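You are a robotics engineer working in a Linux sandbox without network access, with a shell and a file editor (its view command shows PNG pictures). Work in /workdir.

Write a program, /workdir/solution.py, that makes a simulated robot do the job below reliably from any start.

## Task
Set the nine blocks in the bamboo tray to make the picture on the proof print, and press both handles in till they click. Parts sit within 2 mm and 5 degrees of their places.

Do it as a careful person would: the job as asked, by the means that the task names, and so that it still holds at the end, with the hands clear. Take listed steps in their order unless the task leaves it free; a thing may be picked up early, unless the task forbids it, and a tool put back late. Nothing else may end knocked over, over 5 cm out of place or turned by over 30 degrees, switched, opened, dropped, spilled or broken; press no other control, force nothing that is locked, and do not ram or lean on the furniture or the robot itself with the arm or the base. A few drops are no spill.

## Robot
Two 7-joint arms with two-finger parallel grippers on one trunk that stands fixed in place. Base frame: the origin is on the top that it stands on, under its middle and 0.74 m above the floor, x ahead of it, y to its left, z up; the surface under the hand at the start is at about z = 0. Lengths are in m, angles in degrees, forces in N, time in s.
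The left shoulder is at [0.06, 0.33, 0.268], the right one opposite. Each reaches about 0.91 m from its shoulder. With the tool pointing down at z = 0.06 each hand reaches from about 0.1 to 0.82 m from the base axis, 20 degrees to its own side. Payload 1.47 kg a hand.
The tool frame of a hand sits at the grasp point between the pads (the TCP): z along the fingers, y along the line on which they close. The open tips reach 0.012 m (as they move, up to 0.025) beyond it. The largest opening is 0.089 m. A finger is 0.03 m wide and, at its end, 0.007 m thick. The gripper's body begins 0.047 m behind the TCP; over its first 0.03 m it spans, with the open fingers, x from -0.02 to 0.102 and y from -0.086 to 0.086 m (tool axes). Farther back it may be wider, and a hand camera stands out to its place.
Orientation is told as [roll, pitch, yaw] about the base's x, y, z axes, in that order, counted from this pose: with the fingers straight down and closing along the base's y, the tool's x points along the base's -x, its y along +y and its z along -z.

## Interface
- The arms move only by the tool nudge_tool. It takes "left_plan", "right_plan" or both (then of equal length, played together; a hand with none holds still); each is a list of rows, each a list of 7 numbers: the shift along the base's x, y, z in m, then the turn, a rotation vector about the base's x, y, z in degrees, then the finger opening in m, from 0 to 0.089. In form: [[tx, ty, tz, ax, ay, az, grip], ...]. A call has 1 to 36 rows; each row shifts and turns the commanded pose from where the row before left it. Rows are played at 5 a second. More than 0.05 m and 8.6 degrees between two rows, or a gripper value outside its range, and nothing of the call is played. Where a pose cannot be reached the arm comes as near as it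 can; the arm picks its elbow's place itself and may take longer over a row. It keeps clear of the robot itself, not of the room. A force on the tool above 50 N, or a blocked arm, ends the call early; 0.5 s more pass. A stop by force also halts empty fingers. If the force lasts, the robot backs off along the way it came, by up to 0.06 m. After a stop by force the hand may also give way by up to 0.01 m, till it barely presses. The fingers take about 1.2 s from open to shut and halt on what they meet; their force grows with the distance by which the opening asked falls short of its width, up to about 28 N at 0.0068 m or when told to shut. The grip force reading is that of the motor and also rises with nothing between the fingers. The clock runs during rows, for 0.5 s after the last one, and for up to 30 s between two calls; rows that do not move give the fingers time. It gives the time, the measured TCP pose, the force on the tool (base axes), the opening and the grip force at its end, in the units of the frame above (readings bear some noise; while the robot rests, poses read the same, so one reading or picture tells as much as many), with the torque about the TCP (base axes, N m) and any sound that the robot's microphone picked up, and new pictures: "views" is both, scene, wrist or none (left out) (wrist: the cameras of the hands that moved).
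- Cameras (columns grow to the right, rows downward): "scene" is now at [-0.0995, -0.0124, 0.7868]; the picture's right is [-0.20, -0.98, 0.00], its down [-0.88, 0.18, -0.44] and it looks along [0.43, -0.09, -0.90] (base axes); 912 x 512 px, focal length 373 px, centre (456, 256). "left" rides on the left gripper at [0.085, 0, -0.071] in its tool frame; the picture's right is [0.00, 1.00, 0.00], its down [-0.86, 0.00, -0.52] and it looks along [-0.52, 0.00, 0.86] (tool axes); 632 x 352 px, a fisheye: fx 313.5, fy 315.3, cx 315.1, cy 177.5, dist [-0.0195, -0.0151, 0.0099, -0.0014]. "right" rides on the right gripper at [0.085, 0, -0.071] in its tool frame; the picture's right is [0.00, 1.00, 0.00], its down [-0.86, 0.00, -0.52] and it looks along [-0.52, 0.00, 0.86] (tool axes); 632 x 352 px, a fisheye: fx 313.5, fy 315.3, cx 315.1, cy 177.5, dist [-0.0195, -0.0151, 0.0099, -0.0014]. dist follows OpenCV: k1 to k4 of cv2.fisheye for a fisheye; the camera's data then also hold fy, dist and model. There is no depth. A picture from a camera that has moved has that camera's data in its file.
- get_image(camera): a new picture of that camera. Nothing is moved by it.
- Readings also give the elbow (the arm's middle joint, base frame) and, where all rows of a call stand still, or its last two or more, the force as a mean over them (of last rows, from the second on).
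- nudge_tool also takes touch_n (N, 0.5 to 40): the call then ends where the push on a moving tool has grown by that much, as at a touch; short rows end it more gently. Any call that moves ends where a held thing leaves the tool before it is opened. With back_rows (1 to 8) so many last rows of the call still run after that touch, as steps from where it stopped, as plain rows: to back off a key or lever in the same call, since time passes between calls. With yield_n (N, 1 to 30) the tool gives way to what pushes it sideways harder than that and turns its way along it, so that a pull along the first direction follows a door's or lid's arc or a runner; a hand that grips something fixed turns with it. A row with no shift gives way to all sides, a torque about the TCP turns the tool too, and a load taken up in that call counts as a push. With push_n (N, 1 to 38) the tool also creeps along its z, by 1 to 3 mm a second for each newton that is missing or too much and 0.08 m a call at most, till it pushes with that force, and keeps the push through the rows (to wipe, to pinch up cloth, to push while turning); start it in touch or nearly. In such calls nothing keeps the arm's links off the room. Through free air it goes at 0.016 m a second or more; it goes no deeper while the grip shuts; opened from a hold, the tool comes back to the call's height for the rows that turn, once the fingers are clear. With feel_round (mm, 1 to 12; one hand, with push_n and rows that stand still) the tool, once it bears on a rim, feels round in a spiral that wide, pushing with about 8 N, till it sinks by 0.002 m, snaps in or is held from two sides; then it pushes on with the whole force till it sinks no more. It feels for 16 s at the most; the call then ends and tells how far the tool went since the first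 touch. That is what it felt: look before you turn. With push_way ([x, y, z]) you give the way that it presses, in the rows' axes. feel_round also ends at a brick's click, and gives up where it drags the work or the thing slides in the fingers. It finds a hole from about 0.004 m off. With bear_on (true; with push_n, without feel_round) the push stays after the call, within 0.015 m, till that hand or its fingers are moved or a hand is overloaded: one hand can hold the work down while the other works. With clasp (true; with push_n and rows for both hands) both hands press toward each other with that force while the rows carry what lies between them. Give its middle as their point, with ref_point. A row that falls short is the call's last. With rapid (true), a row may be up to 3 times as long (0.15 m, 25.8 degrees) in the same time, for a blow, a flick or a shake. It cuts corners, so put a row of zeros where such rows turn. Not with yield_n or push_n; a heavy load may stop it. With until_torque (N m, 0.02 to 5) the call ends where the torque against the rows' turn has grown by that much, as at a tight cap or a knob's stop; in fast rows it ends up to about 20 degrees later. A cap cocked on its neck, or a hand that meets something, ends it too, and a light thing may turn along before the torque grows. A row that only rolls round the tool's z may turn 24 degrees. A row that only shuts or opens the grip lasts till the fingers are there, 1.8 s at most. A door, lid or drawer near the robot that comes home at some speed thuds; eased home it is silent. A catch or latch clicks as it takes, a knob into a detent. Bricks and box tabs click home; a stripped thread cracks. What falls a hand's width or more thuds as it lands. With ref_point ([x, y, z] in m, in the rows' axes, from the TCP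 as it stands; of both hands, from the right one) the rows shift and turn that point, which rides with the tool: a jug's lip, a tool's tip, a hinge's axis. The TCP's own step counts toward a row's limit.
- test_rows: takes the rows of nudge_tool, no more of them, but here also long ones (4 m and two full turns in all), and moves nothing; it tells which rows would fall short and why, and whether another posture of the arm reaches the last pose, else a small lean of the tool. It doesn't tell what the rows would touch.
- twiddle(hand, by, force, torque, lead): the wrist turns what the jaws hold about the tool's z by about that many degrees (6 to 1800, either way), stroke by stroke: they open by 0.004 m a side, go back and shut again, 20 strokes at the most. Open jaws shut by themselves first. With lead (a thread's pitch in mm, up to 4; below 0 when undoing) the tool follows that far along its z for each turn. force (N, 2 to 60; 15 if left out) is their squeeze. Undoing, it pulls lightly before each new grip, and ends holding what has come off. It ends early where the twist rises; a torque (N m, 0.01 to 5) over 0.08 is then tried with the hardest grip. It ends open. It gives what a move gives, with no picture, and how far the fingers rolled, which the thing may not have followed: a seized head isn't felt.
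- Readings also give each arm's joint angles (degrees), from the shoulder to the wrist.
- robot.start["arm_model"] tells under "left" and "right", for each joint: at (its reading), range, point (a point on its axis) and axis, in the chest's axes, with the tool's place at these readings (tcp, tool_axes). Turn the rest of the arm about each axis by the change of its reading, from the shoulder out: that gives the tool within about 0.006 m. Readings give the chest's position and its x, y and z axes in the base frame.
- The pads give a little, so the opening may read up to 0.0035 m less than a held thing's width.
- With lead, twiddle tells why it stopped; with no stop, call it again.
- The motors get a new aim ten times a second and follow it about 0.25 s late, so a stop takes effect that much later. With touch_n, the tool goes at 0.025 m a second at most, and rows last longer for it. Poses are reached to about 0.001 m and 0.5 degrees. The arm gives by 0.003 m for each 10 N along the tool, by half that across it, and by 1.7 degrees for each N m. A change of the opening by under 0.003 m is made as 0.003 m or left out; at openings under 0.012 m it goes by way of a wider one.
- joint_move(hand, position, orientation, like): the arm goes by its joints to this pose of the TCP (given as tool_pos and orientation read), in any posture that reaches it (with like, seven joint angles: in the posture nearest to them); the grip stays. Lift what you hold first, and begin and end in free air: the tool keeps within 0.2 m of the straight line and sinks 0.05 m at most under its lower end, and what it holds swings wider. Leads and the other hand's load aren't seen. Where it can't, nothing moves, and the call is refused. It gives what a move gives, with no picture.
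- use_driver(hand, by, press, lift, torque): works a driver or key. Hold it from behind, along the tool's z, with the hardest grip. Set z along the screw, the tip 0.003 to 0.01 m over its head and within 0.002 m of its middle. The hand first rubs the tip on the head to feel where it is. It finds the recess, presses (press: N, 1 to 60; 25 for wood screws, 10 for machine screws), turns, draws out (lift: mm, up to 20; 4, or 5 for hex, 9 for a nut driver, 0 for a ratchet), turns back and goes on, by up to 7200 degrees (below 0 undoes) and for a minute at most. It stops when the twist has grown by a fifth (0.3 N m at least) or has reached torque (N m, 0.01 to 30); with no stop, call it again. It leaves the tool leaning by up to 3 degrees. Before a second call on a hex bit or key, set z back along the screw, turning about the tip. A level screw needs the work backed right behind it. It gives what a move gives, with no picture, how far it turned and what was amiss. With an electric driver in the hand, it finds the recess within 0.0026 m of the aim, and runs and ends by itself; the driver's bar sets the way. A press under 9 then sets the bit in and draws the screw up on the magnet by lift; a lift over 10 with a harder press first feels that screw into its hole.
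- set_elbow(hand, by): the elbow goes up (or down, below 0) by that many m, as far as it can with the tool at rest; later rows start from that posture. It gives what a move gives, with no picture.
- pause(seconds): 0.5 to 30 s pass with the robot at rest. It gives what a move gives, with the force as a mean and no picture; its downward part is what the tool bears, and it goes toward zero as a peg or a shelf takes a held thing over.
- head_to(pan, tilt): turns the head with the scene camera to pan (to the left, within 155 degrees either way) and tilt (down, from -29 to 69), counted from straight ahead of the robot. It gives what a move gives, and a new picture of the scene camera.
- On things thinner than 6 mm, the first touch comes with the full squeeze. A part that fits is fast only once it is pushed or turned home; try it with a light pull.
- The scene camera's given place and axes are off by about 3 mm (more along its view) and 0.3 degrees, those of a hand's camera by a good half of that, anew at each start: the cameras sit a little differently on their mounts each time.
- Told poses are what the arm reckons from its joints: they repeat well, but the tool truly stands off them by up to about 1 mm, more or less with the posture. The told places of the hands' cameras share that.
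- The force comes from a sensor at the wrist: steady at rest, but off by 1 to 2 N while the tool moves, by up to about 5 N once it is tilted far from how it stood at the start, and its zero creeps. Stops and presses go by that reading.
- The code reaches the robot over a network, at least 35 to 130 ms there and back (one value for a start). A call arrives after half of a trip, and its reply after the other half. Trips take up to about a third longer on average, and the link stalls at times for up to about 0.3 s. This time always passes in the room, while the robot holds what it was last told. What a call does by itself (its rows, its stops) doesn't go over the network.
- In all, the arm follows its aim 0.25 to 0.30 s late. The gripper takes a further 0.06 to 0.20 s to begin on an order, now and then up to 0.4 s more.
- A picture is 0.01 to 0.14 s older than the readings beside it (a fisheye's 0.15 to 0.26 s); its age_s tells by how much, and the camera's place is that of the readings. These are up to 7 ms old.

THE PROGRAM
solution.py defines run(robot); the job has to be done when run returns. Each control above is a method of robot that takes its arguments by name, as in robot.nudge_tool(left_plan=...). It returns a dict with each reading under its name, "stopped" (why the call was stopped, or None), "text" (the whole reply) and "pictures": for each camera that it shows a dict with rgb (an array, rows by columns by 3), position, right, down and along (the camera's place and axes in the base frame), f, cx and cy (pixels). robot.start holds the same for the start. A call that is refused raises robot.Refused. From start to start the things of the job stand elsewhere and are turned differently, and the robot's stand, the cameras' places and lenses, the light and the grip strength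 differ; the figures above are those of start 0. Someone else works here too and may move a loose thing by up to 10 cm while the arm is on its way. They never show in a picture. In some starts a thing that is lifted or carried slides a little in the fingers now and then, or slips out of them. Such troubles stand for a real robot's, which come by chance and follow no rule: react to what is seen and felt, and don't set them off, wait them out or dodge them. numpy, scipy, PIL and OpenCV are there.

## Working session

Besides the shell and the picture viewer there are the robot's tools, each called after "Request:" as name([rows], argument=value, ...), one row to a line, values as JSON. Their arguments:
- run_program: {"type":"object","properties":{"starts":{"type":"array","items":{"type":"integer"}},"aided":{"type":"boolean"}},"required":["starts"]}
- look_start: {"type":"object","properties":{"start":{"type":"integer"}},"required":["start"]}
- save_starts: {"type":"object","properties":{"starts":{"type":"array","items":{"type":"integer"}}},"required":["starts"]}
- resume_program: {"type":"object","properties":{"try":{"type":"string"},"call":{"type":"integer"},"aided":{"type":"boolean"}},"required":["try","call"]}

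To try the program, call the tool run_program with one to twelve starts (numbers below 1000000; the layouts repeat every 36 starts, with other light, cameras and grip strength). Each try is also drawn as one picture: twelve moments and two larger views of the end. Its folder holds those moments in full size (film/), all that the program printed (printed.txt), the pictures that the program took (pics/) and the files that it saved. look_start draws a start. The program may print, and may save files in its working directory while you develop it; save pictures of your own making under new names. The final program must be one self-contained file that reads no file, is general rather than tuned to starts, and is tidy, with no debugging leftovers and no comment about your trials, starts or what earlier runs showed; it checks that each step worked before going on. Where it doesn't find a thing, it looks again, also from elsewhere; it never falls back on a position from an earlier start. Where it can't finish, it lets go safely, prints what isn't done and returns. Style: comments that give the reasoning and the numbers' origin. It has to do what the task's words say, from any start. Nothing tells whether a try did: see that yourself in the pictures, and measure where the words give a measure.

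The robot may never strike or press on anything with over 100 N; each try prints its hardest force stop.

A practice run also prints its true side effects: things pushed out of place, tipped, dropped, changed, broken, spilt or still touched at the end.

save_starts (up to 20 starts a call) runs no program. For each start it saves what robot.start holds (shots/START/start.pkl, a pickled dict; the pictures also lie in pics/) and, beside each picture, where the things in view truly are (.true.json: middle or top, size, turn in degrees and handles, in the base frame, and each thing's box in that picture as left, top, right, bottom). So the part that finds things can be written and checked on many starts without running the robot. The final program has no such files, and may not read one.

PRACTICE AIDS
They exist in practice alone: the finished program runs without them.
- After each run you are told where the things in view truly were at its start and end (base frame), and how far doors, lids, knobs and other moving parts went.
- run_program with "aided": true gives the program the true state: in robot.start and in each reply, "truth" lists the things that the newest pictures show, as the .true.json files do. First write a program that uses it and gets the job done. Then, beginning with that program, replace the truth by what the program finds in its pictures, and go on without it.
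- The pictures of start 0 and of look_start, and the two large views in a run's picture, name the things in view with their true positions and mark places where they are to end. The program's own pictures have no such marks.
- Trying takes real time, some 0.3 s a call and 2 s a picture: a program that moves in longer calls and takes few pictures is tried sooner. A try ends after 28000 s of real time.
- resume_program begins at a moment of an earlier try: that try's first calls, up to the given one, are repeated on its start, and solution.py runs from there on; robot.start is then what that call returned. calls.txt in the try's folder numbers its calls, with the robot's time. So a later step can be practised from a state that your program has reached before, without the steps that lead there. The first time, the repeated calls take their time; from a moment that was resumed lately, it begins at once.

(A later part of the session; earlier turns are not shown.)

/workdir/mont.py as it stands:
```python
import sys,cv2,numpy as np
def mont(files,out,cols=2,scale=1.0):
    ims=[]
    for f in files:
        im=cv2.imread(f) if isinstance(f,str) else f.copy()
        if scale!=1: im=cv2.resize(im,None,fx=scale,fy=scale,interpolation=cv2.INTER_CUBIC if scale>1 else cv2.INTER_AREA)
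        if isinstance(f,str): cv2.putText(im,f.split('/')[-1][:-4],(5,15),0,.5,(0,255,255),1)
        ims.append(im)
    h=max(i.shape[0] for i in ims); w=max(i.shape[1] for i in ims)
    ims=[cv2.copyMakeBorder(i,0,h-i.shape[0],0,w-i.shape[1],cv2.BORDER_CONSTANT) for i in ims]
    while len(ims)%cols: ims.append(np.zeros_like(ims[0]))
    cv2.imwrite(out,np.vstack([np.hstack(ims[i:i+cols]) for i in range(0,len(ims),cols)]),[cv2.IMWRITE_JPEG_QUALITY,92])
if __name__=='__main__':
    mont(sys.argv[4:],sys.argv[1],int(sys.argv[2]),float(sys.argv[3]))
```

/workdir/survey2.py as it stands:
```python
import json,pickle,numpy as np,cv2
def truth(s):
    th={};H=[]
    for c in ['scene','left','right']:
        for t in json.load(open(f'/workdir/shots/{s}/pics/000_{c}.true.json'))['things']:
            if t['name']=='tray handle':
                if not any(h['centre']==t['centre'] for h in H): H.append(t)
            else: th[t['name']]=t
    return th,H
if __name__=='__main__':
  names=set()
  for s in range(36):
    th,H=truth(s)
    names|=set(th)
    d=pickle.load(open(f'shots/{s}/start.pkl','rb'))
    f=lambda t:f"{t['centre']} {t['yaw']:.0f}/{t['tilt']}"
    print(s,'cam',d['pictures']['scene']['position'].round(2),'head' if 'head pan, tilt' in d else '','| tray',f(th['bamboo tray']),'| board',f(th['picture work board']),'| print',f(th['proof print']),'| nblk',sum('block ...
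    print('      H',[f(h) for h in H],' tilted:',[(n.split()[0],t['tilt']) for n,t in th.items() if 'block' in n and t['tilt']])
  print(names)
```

View /workdir/tmp/a.jpg

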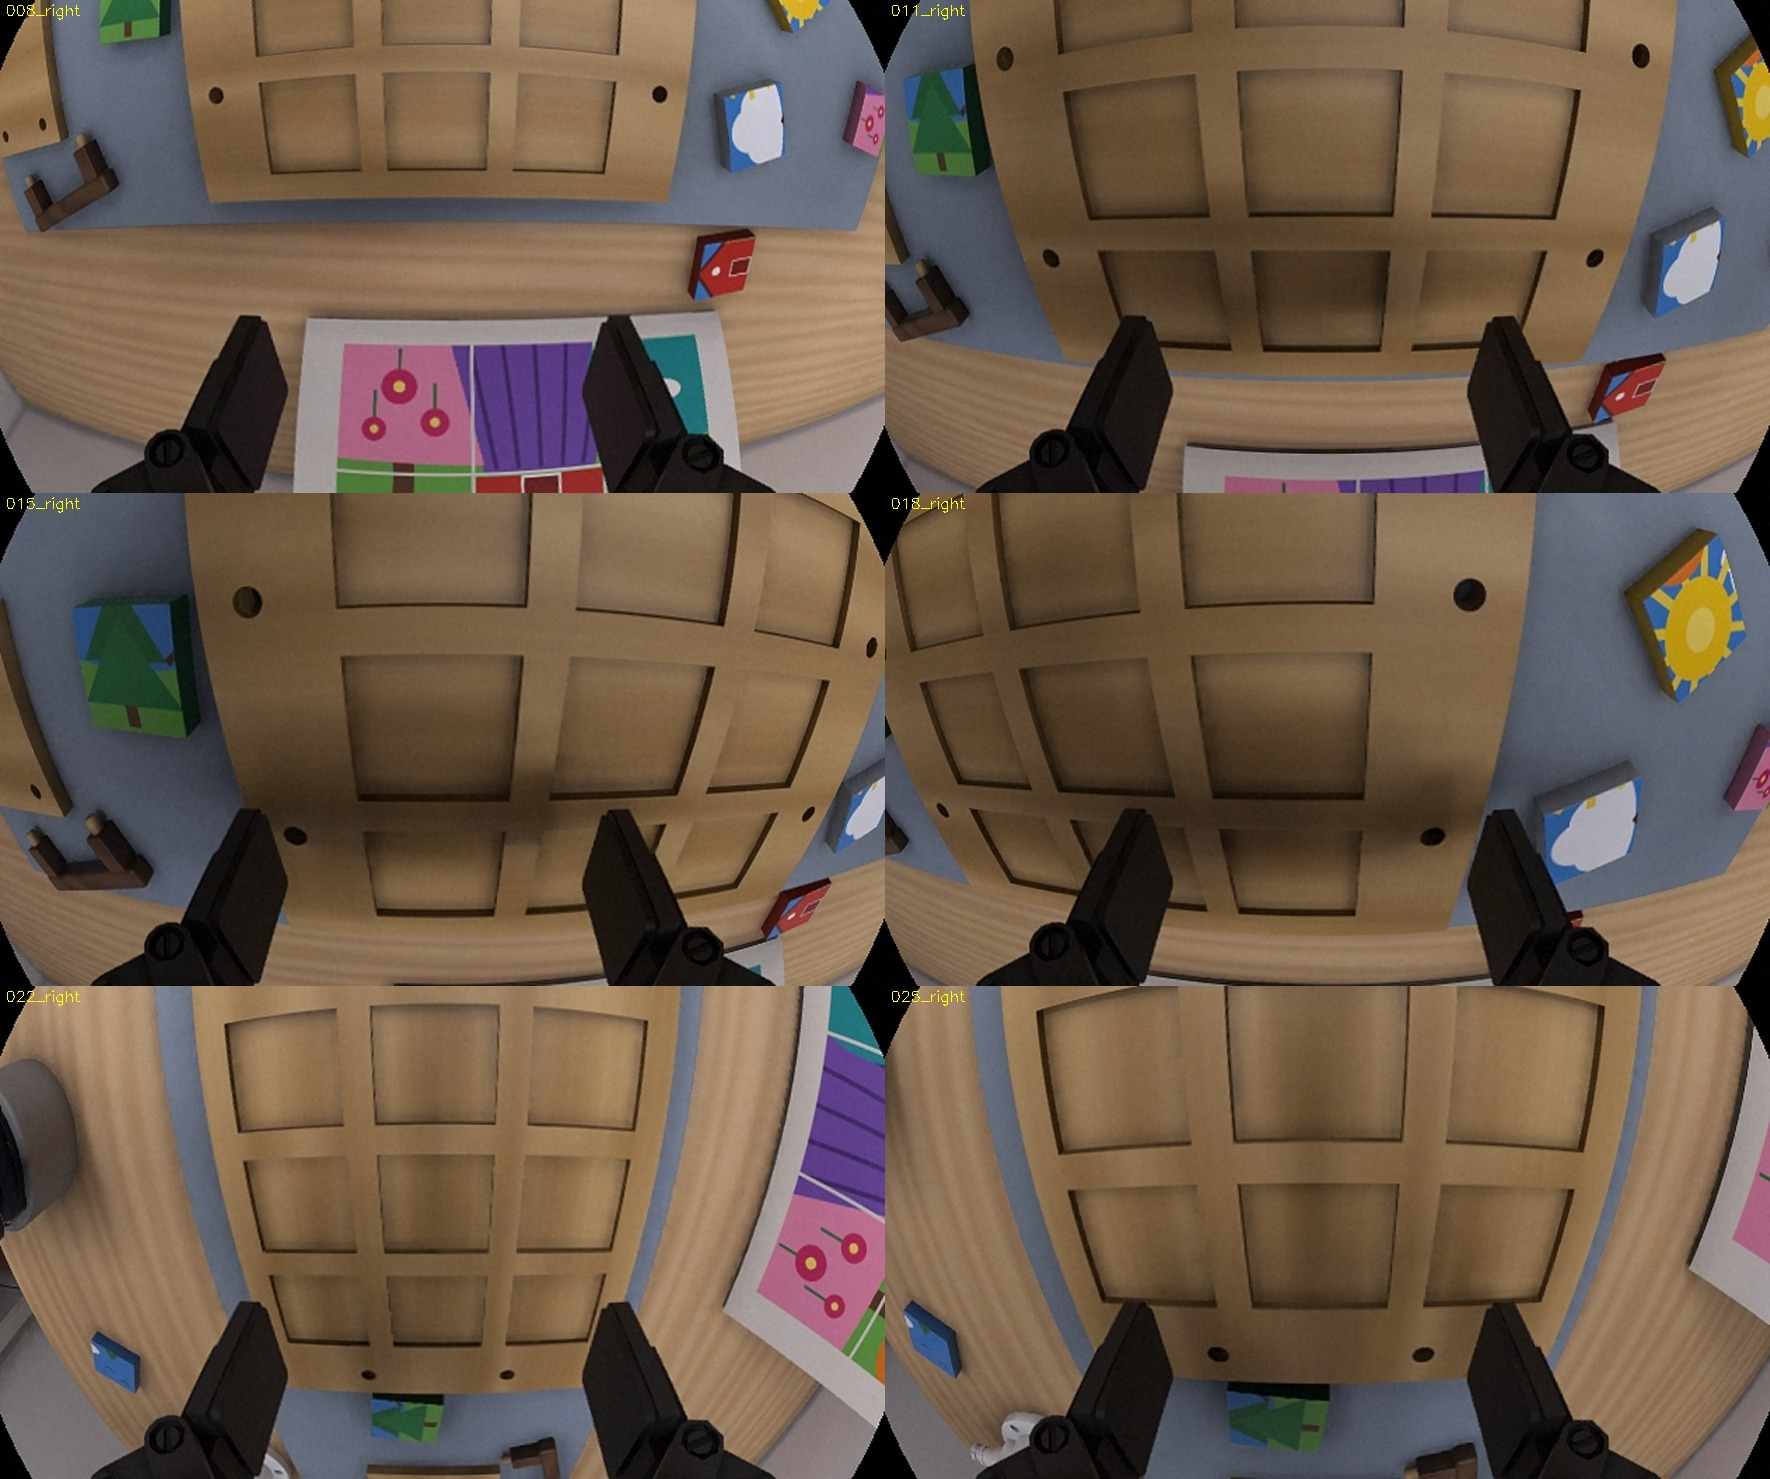

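View /workdir/tmp/b.jpg

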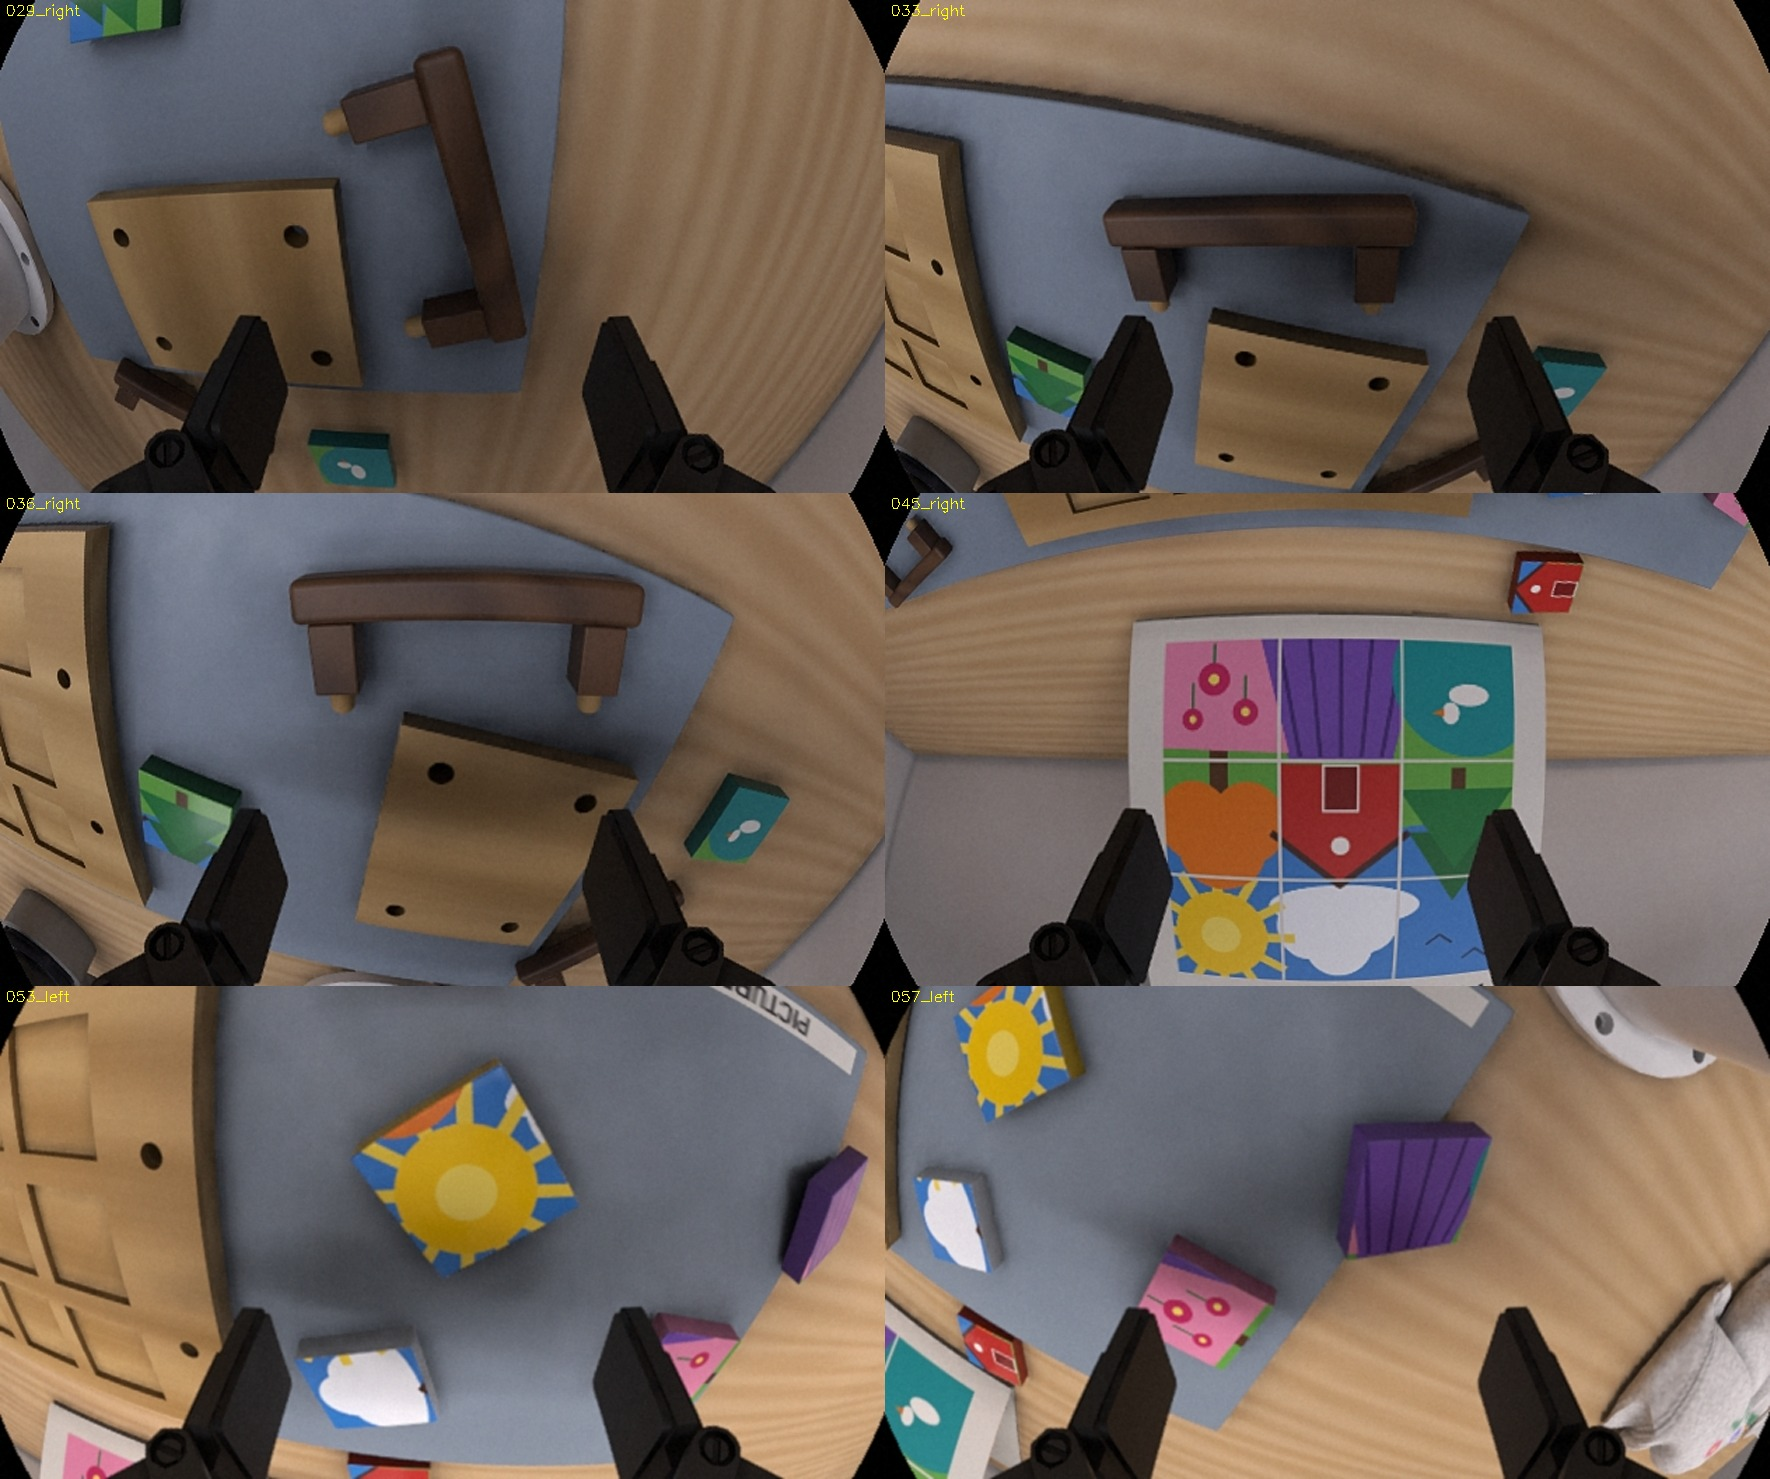

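```bash
cd /workdir; cat > geo.py <<'E'
import numpy as np, cv2, json, pickle
from scipy.spatial.transform import Rotation as Rot
class Cam:
    def __init__(s,d):
        s.rgb=d['rgb']; s.p=np.array(d['position'],float); s.R=np.array([d['right'],d['down'],d['along']],float).T
        s.fx=d['f']; s.fy=d.get('fy',d['f']); s.cx=d['cx']; s.cy=d['cy']; s.k=np.array(d['dist']) if 'dist' in d else None; s.model=d.get('model')
    def proj(s,P):
        c=(np.asarray(P,float)-s.p)@s.R
        if s.model=='fisheye':
            r=np.hypot(c[...,0],c[...,1])+1e-12; t=np.arctan2(r,c[...,2]); t2=t*t
            g=t*(1+t2*(s.k[0]+t2*(s.k[1]+t2*(s.k[2]+t2*s.k[3]))))/r
        else: g=1/np.maximum(c[...,2],1e-6)
        return np.stack([s.cx+s.fx*g*c[...,0],s.cy+s.fy*g*c[...,1]],-1)
    def ray(s,uv):
        uv=np.asarray(uv,float); x=(uv[...,0]-s.cx)/s.fx; y=(uv[...,1]-s.cy)/s.fy
        if s.model=='fisheye':
            td=np.hypot(x,y)+1e-12; t=td.copy()
            for _ in range(8):
                t2=t*t; t=td/(1+t2*(s.k[0]+t2*(s.k[1]+t2*(s.k[2]+t2*s.k[3]))))
            c=np.stack([np.sin(t)*x/td,np.sin(t)*y/td,np.cos(t)],-1)
        else: c=np.stack([x,y,np.ones_like(x)],-1); c/=np.linalg.norm(c,axis=-1,keepdims=True)
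        return c@s.R.T
    def hit(s,uv,z):
        r=s.ray(uv); return s.p+r*((z-s.p[2])/r[...,2])[...,None]
    def rect(s,o,ex,ey,w,h,res):
        u=(np.arange(int(round(w/res)))+.5)*res-w/2; v=(np.arange(int(round(h/res)))+.5)*res-h/2
        P=np.array(o)+u[None,:,None]*np.array(ex)+v[:,None,None]*np.array(ey)
        uv=s.proj(P).astype(np.float32)
        return cv2.remap(s.rgb,uv[...,0],uv[...,1],cv2.INTER_CUBIC)
def load(f):
    d=json.load(open(f[:-4]+'.json')); d['rgb']=cv2.imread(f)[...,::-1].copy(); return Cam(d)
def grid(im,res,step=.01):
    im=im[...,::-1].copy(); h,w=im.shape[:2]; o=im.copy()
    for k in range(-30,31):
        x=int(w/2+k*step/res); y=int(h/2+k*step/res); c=(0,0,255) if k==0 else (255,255,0)
        cv2.line(o,(x,0),(x,h),c,1); cv2.line(o,(0,y),(w,y),c,1)
    return cv2.addWeighted(o,.3,im,.7,0)
E
python3 - <<'E'
from geo import *
from mont import mont
import glob
P='runs/004_start0/pics/'
a=load(P+'022_right.png'); b=load(P+'011_right.png')
res=.0003
i1=grid(a.rect([.265,-.05,.027],[0,-1,0],[-1,0,0],.27,.21,res),res)
i2=grid(b.rect([.265,-.05,.027],[0,-1,0],[-1,0,0],.27,.21,res),res)
c=load(P+'036_right.png'); d=load(P+'029_right.png')
t=np.radians(15); ex=np.array([np.cos(t),np.sin(t),0]); ey=np.array([np.sin(t),-np.cos(t),0])
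res=.00015
i3=grid(c.rect([.346,-.308,.025],-ey,-ex,.135,.07,res),res)
i4=grid(d.rect([.346,-.308,.025],-ey,-ex,.135,.07,res),res)
mont([i1,i2,i3,i4],'tmp/a.jpg')
d=pickle.load(open('runs/004_start0/snap007_handle.pkl','rb')); print(d['truth'])
import os
E
cat shots/*/pics/000_scene.json | tr '}' '\n' | grep -o '"f".*' | sort | uniq | head -40; cat shots/[1-5]/pics/000_left.json | tr '}' '\n' | grep -o '"f".*'; python3 -c "
import pickle
for s in range(36):
    d=pickle.load(open(f'/workdir/shots/{s}/start.pkl','rb')); print(s,[p['rgb'].shape[:2] for p in d['pictures'].values()], d['arm_model']['left']['point'][0],d['arm_model']['right']['point'][0],d['chest position'],d['left_tool_pos'],d['right_tool_pos'])
" | head -12
```

```text
[{'name': 'bamboo tray', 'centre': [0.265, -0.05, 0.019], 'size': [0.248, 0.196, 0.016], 'yaw': -90.0, 'tilt': 0, 'foot_top_z': [0.011, 0.027]}, {'name': 'blue picture block', 'centre': [-0.01, -0.202, 0.006], 'size': [0.046, 0.046, 0.012], 'yaw': 151.0, 'tilt': 0, 'foot_top_z': [0.0, 0.012]}, {'name': 'white picture block', 'centre': [0.315, 0.131, 0.017], 'size': [0.046, 0.046, 0.012], 'yaw': -159.0, 'tilt': 0, 'foot_top_z': [0.011, 0.023]}, {'name': 'yellow picture block', 'centre': [0.222, 0.151, 0.017], 'size': [0.046, 0.046, 0.012], 'yaw': -48.0, 'tilt': 0, 'foot_top_z': [0.011, 0.023]}, {'name': 'green picture block', 'centre': [0.243, -0.212, 0.017], 'size': [0.046, 0.046, 0.012], 'yaw': 83.0, 'tilt': 0, 'foot_top_z': [0.011, 0.023]}, {'name': 'red picture block', 'centre': [0.418, 0.148, 0.006], 'size': [0.046, 0.046, 0.012], 'yaw': -171.0, 'tilt': 0, 'foot_top_z': [0.0, 0.012]}, {'name': 'orange picture block', 'centre': [0.145, 0.125, 0.017], 'size': [0.046, 0.046, 0.012], 'yaw': 13.0, 'tilt': 0, 'foot_top_z': [0.011, 0.023]}, {'name':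 'teal picture block', 'centre': [0.297, -0.472, 0.006], 'size': [0.046, 0.046, 0.012], 'yaw': 91.0, 'tilt': 0, 'foot_top_z': [0.0, 0.012]}, {'name': 'purple picture block', 'centre': [0.206, 0.303, 0.016], 'size': [0.046, 0.046, 0.012], 'yaw': -63.0, 'tilt': 21, 'foot_top_z': [0.0, 0.033]}, {'name': 'pink picture block', 'centre': [0.291, 0.259, 0.017], 'size': [0.046, 0.046, 0.012], 'yaw': -5.0, 'tilt': 0, 'foot_top_z': [0.011, 0.023]}, {'name': 'tray handle', 'centre': [0.198, -0.44, 0.013], 'size': [0.014, 0.104, 0.044], 'yaw': -57.0, 'tilt': 88, 'foot_top_z': [-0.001, 0.027]}, {'name': 'tray handle', 'centre': [0.346, -0.308, 0.018], 'size': [0.014, 0.104, 0.044], 'yaw': 15.0, 'tilt': 90, 'foot_top_z': [0.011, 0.025]}, {'name': 'picture work board', 'centre': [0.26, -0.05, 0.011], 'size': [0.7, 0.25, 0.021], 'yaw': -90.0, 'tilt': 0, 'foot_top_z': [0.0, 0.021]}, {'name': 'white printed t-shirt', 'centre': [0.186, 0.615, 0.024], 'corners': [[0.095, 0.706, 0.012], [0.165, 0.511, 0.011], [0.281, 0.547, 0.002], [0.193, 0.737, 0.027]], 'top_z': 0.068, 'own_corners': [[0.179, 0.645, 0.001], [0.167, 0.623, 0.001], [0.21, 0.566, 0.001], [0.106, 0.631, 0.007]], 'lies_open': 0.23, 'neck': [0.247, 0.616, 0.01]}, {'name': 'proof print', 'centre': [0.556, 0.012, 0.133], 'size': [0.3, 0.193, 0.265], 'yaw': -90.0, 'tilt': 0, 'foot_top_z': [0.0, 0.265]}]
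"f": 367.1, "cx": 456.0, "cy": 256.0, "age_s": 0.041
"f": 373.1, "cx": 456.0, "cy": 256.0, "age_s": 0.086
"f": 538.2, "cx": 456.0, "cy": 256.0, "age_s": 0.046
"f": 541.6, "cx": 456.0, "cy": 256.0, "age_s": 0.078
"f": 561.1, "cx": 456.0, "cy": 256.0, "age_s": 0.043
"f": 561.5, "cx": 456.0, "cy": 256.0, "age_s": 0.075
"f": 563.5, "cx": 456.0, "cy": 256.0, "age_s": 0.071
"f": 579.3, "cx": 456.0, "cy": 256.0, "age_s": 0.048
"f": 586.1, "cx": 456.0, "cy": 256.0, "age_s": 0.084
"f": 604.3, "cx": 456.0, "cy": 256.0, "age_s": 0.081
"f": 621.3, "cx": 456.0, "cy": 256.0, "age_s": 0.05
"f": 630.9, "cx": 456.0, "cy": 256.0, "age_s": 0.112
"f": 638.3, "cx": 456.0, "cy": 256.0, "age_s": 0.069
"f": 641.1, "cx": 456.0, "cy": 256.0, "age_s": 0.099
"f": 643.1, "cx": 456.0, "cy": 256.0, "age_s": 0.024
"f": 646.6, "cx": 456.0, "cy": 256.0, "age_s": 0.093
"f": 659.8, "cx": 456.0, "cy": 256.0, "age_s": 0.093
"f": 665.3, "cx": 456.0, "cy": 256.0, "age_s": 0.091
"f": 667.4, "cx": 456.0, "cy": 256.0, "age_s": 0.117
"f": 667.5, "cx": 456.0, "cy": 256.0, "age_s": 0.089
"f": 671.8, "cx": 456.0, "cy": 256.0, "age_s": 0.071
"f": 685.8, "cx": 456.0, "cy": 256.0, "age_s": 0.087
"f": 688.8, "cx": 456.0, "cy": 256.0, "age_s": 0.075
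"f": 691.7, "cx": 456.0, "cy": 256.0, "age_s": 0.025
"f": 703.4, "cx": 456.0, "cy": 256.0, "age_s": 0.018
"f": 703.4, "cx": 456.0, "cy": 256.0, "age_s": 0.026
"f": 703.4, "cx": 456.0, "cy": 256.0, "age_s": 0.045
"f": 703.4, "cx": 456.0, "cy": 256.0, "age_s": 0.075
"f": 703.4, "cx": 456.0, "cy": 256.0, "age_s": 0.088
"f": 703.4, "cx": 456.0, "cy": 256.0, "age_s": 0.101
"f": 703.4, "cx": 456.0, "cy": 256.0, "age_s": 0.103
"f": 703.4, "cx": 456.0, "cy": 256.0, "age_s": 0.104
"f": 703.4, "cx": 456.0, "cy": 256.0, "age_s": 0.11
"f": 703.4, "cx": 456.0, "cy": 256.0, "age_s": 0.111
"f": 313.5, "cx": 315.1, "cy": 177.5, "fy": 315.3, "dist": [-0.0195, -0.0151, 0.0099, -0.0014], "model": "fisheye", "age_s": 0.236
"f": 313.5, "cx": 315.1, "cy": 177.5, "fy": 315.3, "dist": [-0.0195, -0.0151, 0.0099, -0.0014], "model": "fisheye", "age_s": 0.218
"f": 313.5, "cx": 315.1, "cy": 177.5, "fy": 315.3, "dist": [-0.0195, -0.0151, 0.0099, -0.0014], "model": "fisheye", "age_s": 0.194
"f": 313.5, "cx": 315.1, "cy": 177.5, "fy": 315.3, "dist": [-0.0195, -0.0151, 0.0099, -0.0014], "model": "fisheye", "age_s": 0.256
"f": 313.5, "cx": 315.1, "cy": 177.5, "fy": 315.3, "dist": [-0.0195, -0.0151, 0.0099, -0.0014], "model": "fisheye", "age_s": 0.211
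0 [(512, 912), (352, 632), (352, 632)] [0.06, 0.33, 0.0] [0.06, -0.33, 0.0] [0.0002, -0.0001, 0.2679] [0.3465, 0.3068, 0.3373] [0.4621, -0.0234, 0.3007]
1 [(512, 912), (352, 632), (352, 632)] [0.06, 0.33, 0.0] [0.06, -0.33, 0.0] [-0.0001, 0.0, 0.2681] [0.4358, 0.1557, 0.2962] [0.3998, -0.2335, 0.3342]
2 [(512, 912), (352, 632), (352, 632)] [0.06, 0.33, 0.0] [0.06, -0.33, 0.0] [-0.0001, 0.0002, 0.2678] [0.3402, 0.1955, 0.3595] [0.3697, -0.1291, 0.3458]
3 [(512, 912), (352, 632), (352, 632)] [0.06, 0.33, 0.0] [0.06, -0.33, 0.0] [-0.0001, 0.0, 0.2682] [0.3638, 0.4183, 0.3237] [0.3839, 0.0761, 0.3428]
4 [(512, 912), (352, 632), (352, 632)] [0.06, 0.33, 0.0] [0.06, -0.33, 0.0] [-0.0001, -0.0001, 0.268] [0.3627, 0.2884, 0.3568] [0.3885, -0.0446, 0.3325]
5 [(512, 912), (352, 632), (352, 632)] [0.06, 0.33, 0.0] [0.06, -0.33, 0.0] [0.0001, -0.0001, 0.2679] [0.4497, 0.1105, 0.2704] [0.4131, -0.2084, 0.2817]
6 [(512, 912), (352, 632), (352, 632)] [0.06, 0.33, 0.0] [0.06, -0.33, 0.0] [0.0, 0.0001, 0.268] [0.3787, 0.0994, 0.2896] [0.398, -0.2357, 0.3218]
7 [(512, 912), (352, 632), (352, 632)] [0.06, 0.33, 0.0] [0.06, -0.33, 0.0] [0.0, -0.0, 0.2681] [0.4055, 0.3478, 0.2837] [0.5249, -0.013, 0.2914]
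8 [(512, 912), (352, 632), (352, 632)] [0.06, 0.33, 0.0] [0.06, -0.33, 0.0] [0.0, 0.0002, 0.2678] [0.3874, 0.056, 0.3345] [0.3921, -0.2458, 0.3409]
9 [(512, 912), (352, 632), (352, 632)] [0.06, 0.33, 0.0] [0.06, -0.33, 0.0] [-0.0, -0.0001, 0.2681] [0.3569, 0.2932, 0.3557] [0.3887, -0.0492, 0.2809]
10 [(512, 912), (352, 632), (352, 632)] [0.06, 0.33, 0.0] [0.06, -0.33, 0.0] [-0.0001, 0.0003, 0.2679] [0.377, 0.2687, 0.3374] [0.3882, -0.0509, 0.287]
11 [(512, 912), (352, 632), (352, 632)] [0.06, 0.33, 0.0] [0.06, -0.33, 0.0] [0.0001, -0.0001, 0.2679] [0.4018, 0.4679, 0.2879] [0.4622, 0.0178, 0.2922]
```

View /workdir/tmp/a.jpg

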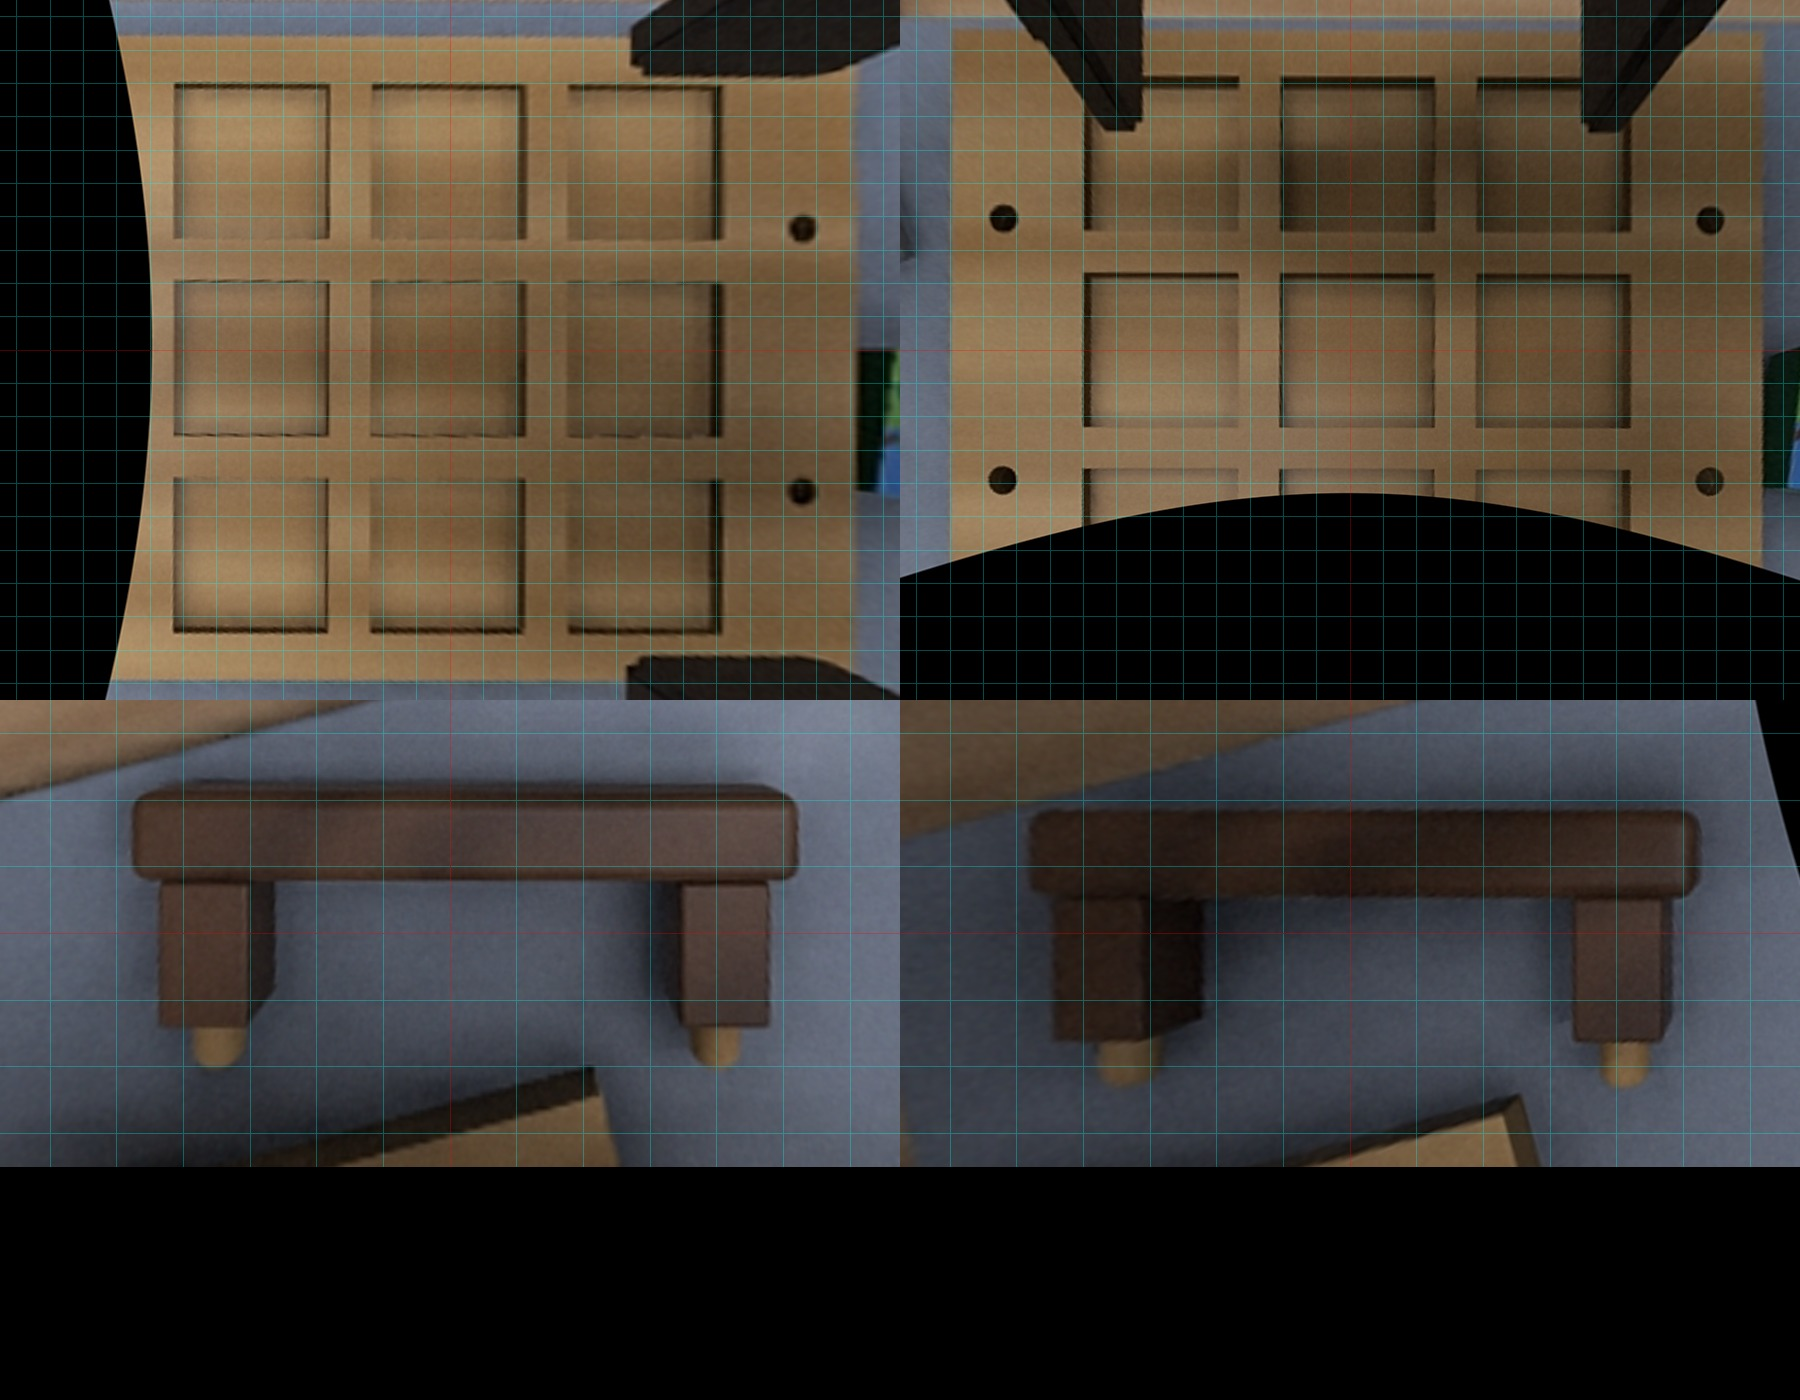

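View /workdir/runs/004_start0/film.png

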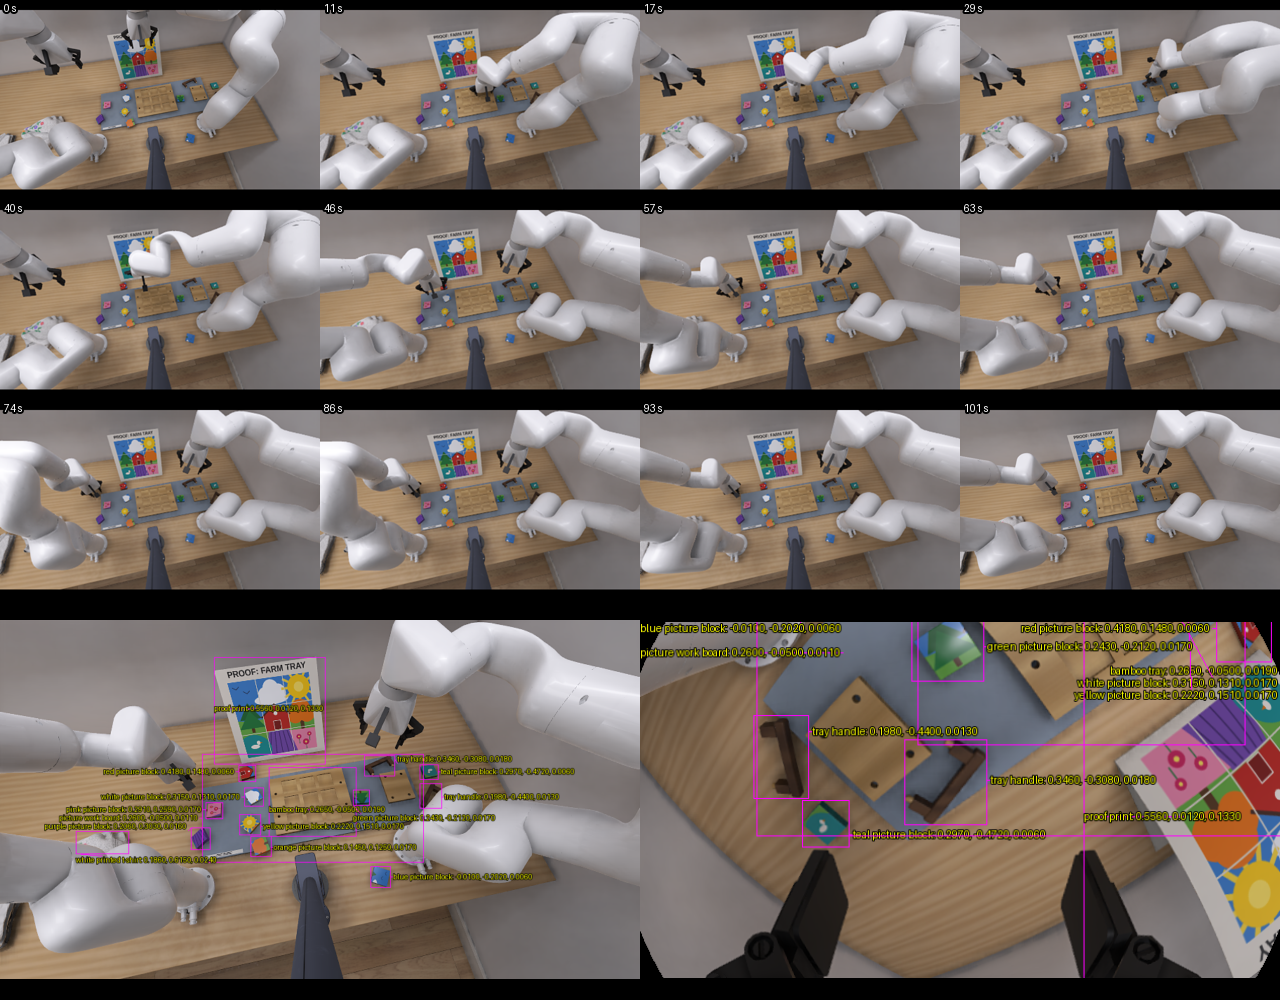

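```bash
cd /workdir; python3 - <<'E'
from geo import *
from mont import mont
from survey2 import truth
ims=[]
for s in range(12,36):
    c=load(f'shots/{s}/pics/000_scene.png')
    im=c.rect([.29,-.08,.015],[0,-1,0],[-1,0,0],1.25,.80,.0028)[...,::-1].copy()
    cv2.putText(im,str(s),(5,20),0,.7,(0,0,255),2); ims.append(im)
mont(ims,'tmp/a.jpg',4)
import matplotlib
E
python3 - <<'E'
import sys; sys.path.insert(0,'/workdir')
from survey2 import truth
import numpy as np
B=[]
for s in range(36):
    th,H=truth(s)
    for n,t in th.items():
        if 'block' in n: B.append((s,n.split()[0],*t['centre'],t['tilt']))
A=np.array([b[2:] for b in B]); print(A.min(0),A.max(0))
print('near mast',[(b[0],b[1],b[2],b[3]) for b in B if np.hypot(b[2],b[3])<.19])
print('near base',[(b[0],b[1],b[2],b[3],round(np.hypot(b[2]-.06,abs(b[3])-.33),3)) for b in B if np.hypot(b[2]-.06,abs(b[3])-.33)<.165])
o=[]
for s in range(36):
    th,H=truth(s); p=th['proof print']; a=np.radians(p['yaw']); ex=np.array([np.cos(a),np.sin(a)]); ey=np.array([-ex[1],ex[0]])
    for t in [t for n,t in th.items() if 'block' in n]+H:
        d=np.array(t['centre'][:2])-p['centre'][:2]; u,v=d@ex,d@ey
        g=np.hypot(max(abs(u)-.15,0),max(abs(v)-.0965,0))
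        if g<.07: o.append((s,t['name'][:6],round(u,3),round(v,3),round(g,3)))
print([tuple(map(lambda x: x if isinstance(x,(str,int)) else float(x),a)) for a in o])
print([(b[0],b[1],b[4],b[5]) for b in B if b[4]>.019])
E
```

```text
[-0.01  -0.599  0.006  0.   ] [5.81e-01 4.97e-01 1.70e-02 2.40e+01]
near mast [(1, 'green', 0.036, -0.183), (1, 'pink', 0.097, 0.076), (2, 'pink', 0.089, 0.056), (4, 'yellow', 0.044, 0.143), (5, 'purple', 0.112, -0.049), (7, 'purple', 0.088, 0.147), (8, 'red', 0.168, 0.048), (9, 'blue', 0.132, -0.12), (9, 'purple', 0.023, 0.112), (10, 'orange', 0.051, 0.162), (12, 'orange', 0.107, 0.077), (13, 'green', 0.13, -0.134), (13, 'orange', 0.113, 0.02), (16, 'pink', 0.096, 0.135), (17, 'pink', 0.053, 0.158), (18, 'red', 0.145, 0.105), (20, 'orange', 0.125, 0.043), (21, 'blue', 0.131, -0.027), (21, 'white', 0.025, 0.159), (23, 'pink', 0.146, 0.08), (26, 'pink', 0.148, 0.039), (27, 'yellow', 0.155, 0.067), (28, 'yellow', 0.116, 0.081), (29, 'yellow', 0.056, 0.178), (31, 'orange', 0.159, 0.046), (32, 'purple', 0.029, -0.118), (33, 'teal', 0.119, -0.094), (34, 'purple', 0.081, 0.094), (35, 'red', 0.092, 0.108)]
near base [(0, 'blue', -0.01, -0.202, np.float64(0.146)), (0, 'purple', 0.206, 0.303, np.float64(0.148)), (1, 'green', 0.036, -0.183, np.float64(0.149)), (1, 'orange', 0.138, -0.189, np.float64(0.161)), (2, 'green', 0.173, -0.275, np.float64(0.126)), (3, 'blue', 0.052, -0.19, np.float64(0.14)), (3, 'pink', 0.126, 0.203, np.float64(0.143)), (4, 'blue', 0.043, -0.192, np.float64(0.139)), (5, 'blue', 0.187, -0.389, np.float64(0.14)), (6, 'blue', 0.186, -0.407, np.float64(0.148)), (7, 'green', 0.188, -0.294, np.float64(0.133)), (8, 'green', 0.183, -0.398, np.float64(0.141)), (8, 'pink', 0.09, -0.225, np.float64(0.109)), (9, 'white', 0.191, 0.285, np.float64(0.139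)), (9, 'green', 0.117, -0.231, np.float64(0.114)), (10, 'purple', 0.152, 0.211, np.float64(0.15)), (11, 'blue', 0.118, -0.18, np.float64(0.161)), (11, 'white', 0.1, 0.176, np.float64(0.159)), (12, 'green', 0.19, -0.345, np.float64(0.131)), (12, 'teal', 0.146, -0.2, np.float64(0.156)), (13, 'white', 0.174, 0.393, np.float64(0.13)), (13, 'pink', 0.214, 0.323, np.float64(0.154)), (14, 'green', 0.132, -0.219, np.float64(0.132)), (14, 'teal', 0.22, -0.36, np.float64(0.163)), (15, 'green', 0.161, -0.239, np.float64(0.136)), (16, 'teal', 0.166, -0.239, np.float64(0.14)), (17, 'blue', 0.203, -0.253, np.float64(0.162)), (17, 'white', 0.202, 0.329, np.float64(0.142)), (18, 'orange', 0.175, -0.219, np.float64(0.16)), (19, 'green', 0.193, -0.291, np.float64(0.139)), (19, 'red', 0.15, 0.238, np.float64(0.129)), (20, 'purple', 0.163, 0.218, np.float64(0.152)), (21, 'yellow', 0.182, 0.407, np.float64(0.144)), (22, 'blue', 0.126, -0.196, np.float64(0.149)), (23, 'blue', 0.198, -0.412, np.float64(0.161)), (25, 'green', 0.199, -0.267, np.float64(0.153)), (25, 'purple', 0.207, 0.274, np.float64(0.157)), (27, 'green', 0.175, -0.383, np.float64(0.127)), (28, 'blue', 0.066, -0.182, np.float64(0.148)), (28, 'orange', 0.08, 0.194, np.float64(0.137)), (29, 'yellow', 0.056, 0.178, np.float64(0.152)), (30, 'pink', 0.216, 0.285, np.float64(0.162)), (31, 'green', -0.001, -0.206, np.float64(0.138)), (32, 'green', 0.164, -0.415, np.float64(0.134)), (35, 'teal', 0.214, -0.329, np.float64(0.154))]
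[(0, 'red pi', -0.136, -0.138, 0.042), (1, 'red pi', -0.189, -0.144, 0.062), (3, 'green ', 0.197, -0.131, 0.058), (3, 'red pi', -0.217, -0.116, 0.07), (4, 'purple', -0.197, -0.143, 0.066), (5, 'teal p', 0.105, -0.141, 0.044), (6, 'red pi', -0.133, -0.152, 0.056), (7, 'yellow', -0.188, -0.154, 0.069), (8, 'purple', -0.14, -0.152, 0.056), (9, 'yellow', -0.163, -0.153, 0.058), (9, 'teal p', 0.182, -0.152, 0.064), (11, 'tray h', 0.186, -0.132, 0.051), (12, 'tray h', 0.164, -0.158, 0.063), (16, 'orange', -0.154, -0.153, 0.056), (17, 'yellow', -0.219, -0.086, 0.069), (17, 'teal p', 0.174, -0.162, 0.07), (18, 'tray h', 0.16, -0.125, 0.03), (19, 'blue p', 0.187, -0.155, 0.069), (19, 'orange', -0.207, -0.108, 0.058), (20, 'tray h', 0.134, -0.144, 0.047), (22, 'teal p', 0.208, -0.134, 0.069), (22, 'purple', -0.206, -0.067, 0.056), (24, 'purple', -0.147, -0.153, 0.056), (25, 'blue p', 0.183, -0.153, 0.065), (25, 'white ', -0.038, -0.145, 0.049), (30, 'purple', -0.165, -0.148, 0.054), (30, 'tray h', 0.201, -0.117, 0.055), (31, 'purple', -0.045, -0.142, 0.045), (31, 'pink p', -0.218, -0.1, 0.068), (32, 'blue p', -0.123, -0.144, 0.048), (32, 'red pi', -0.218, -0.077, 0.068), (34, 'blue p', 0.1, -0.165, 0.068)]
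[]Traceback (most recent call last):
  File "<stdin>", line 10, in <module>
ModuleNotFoundError: No module named 'matplotlib'
```

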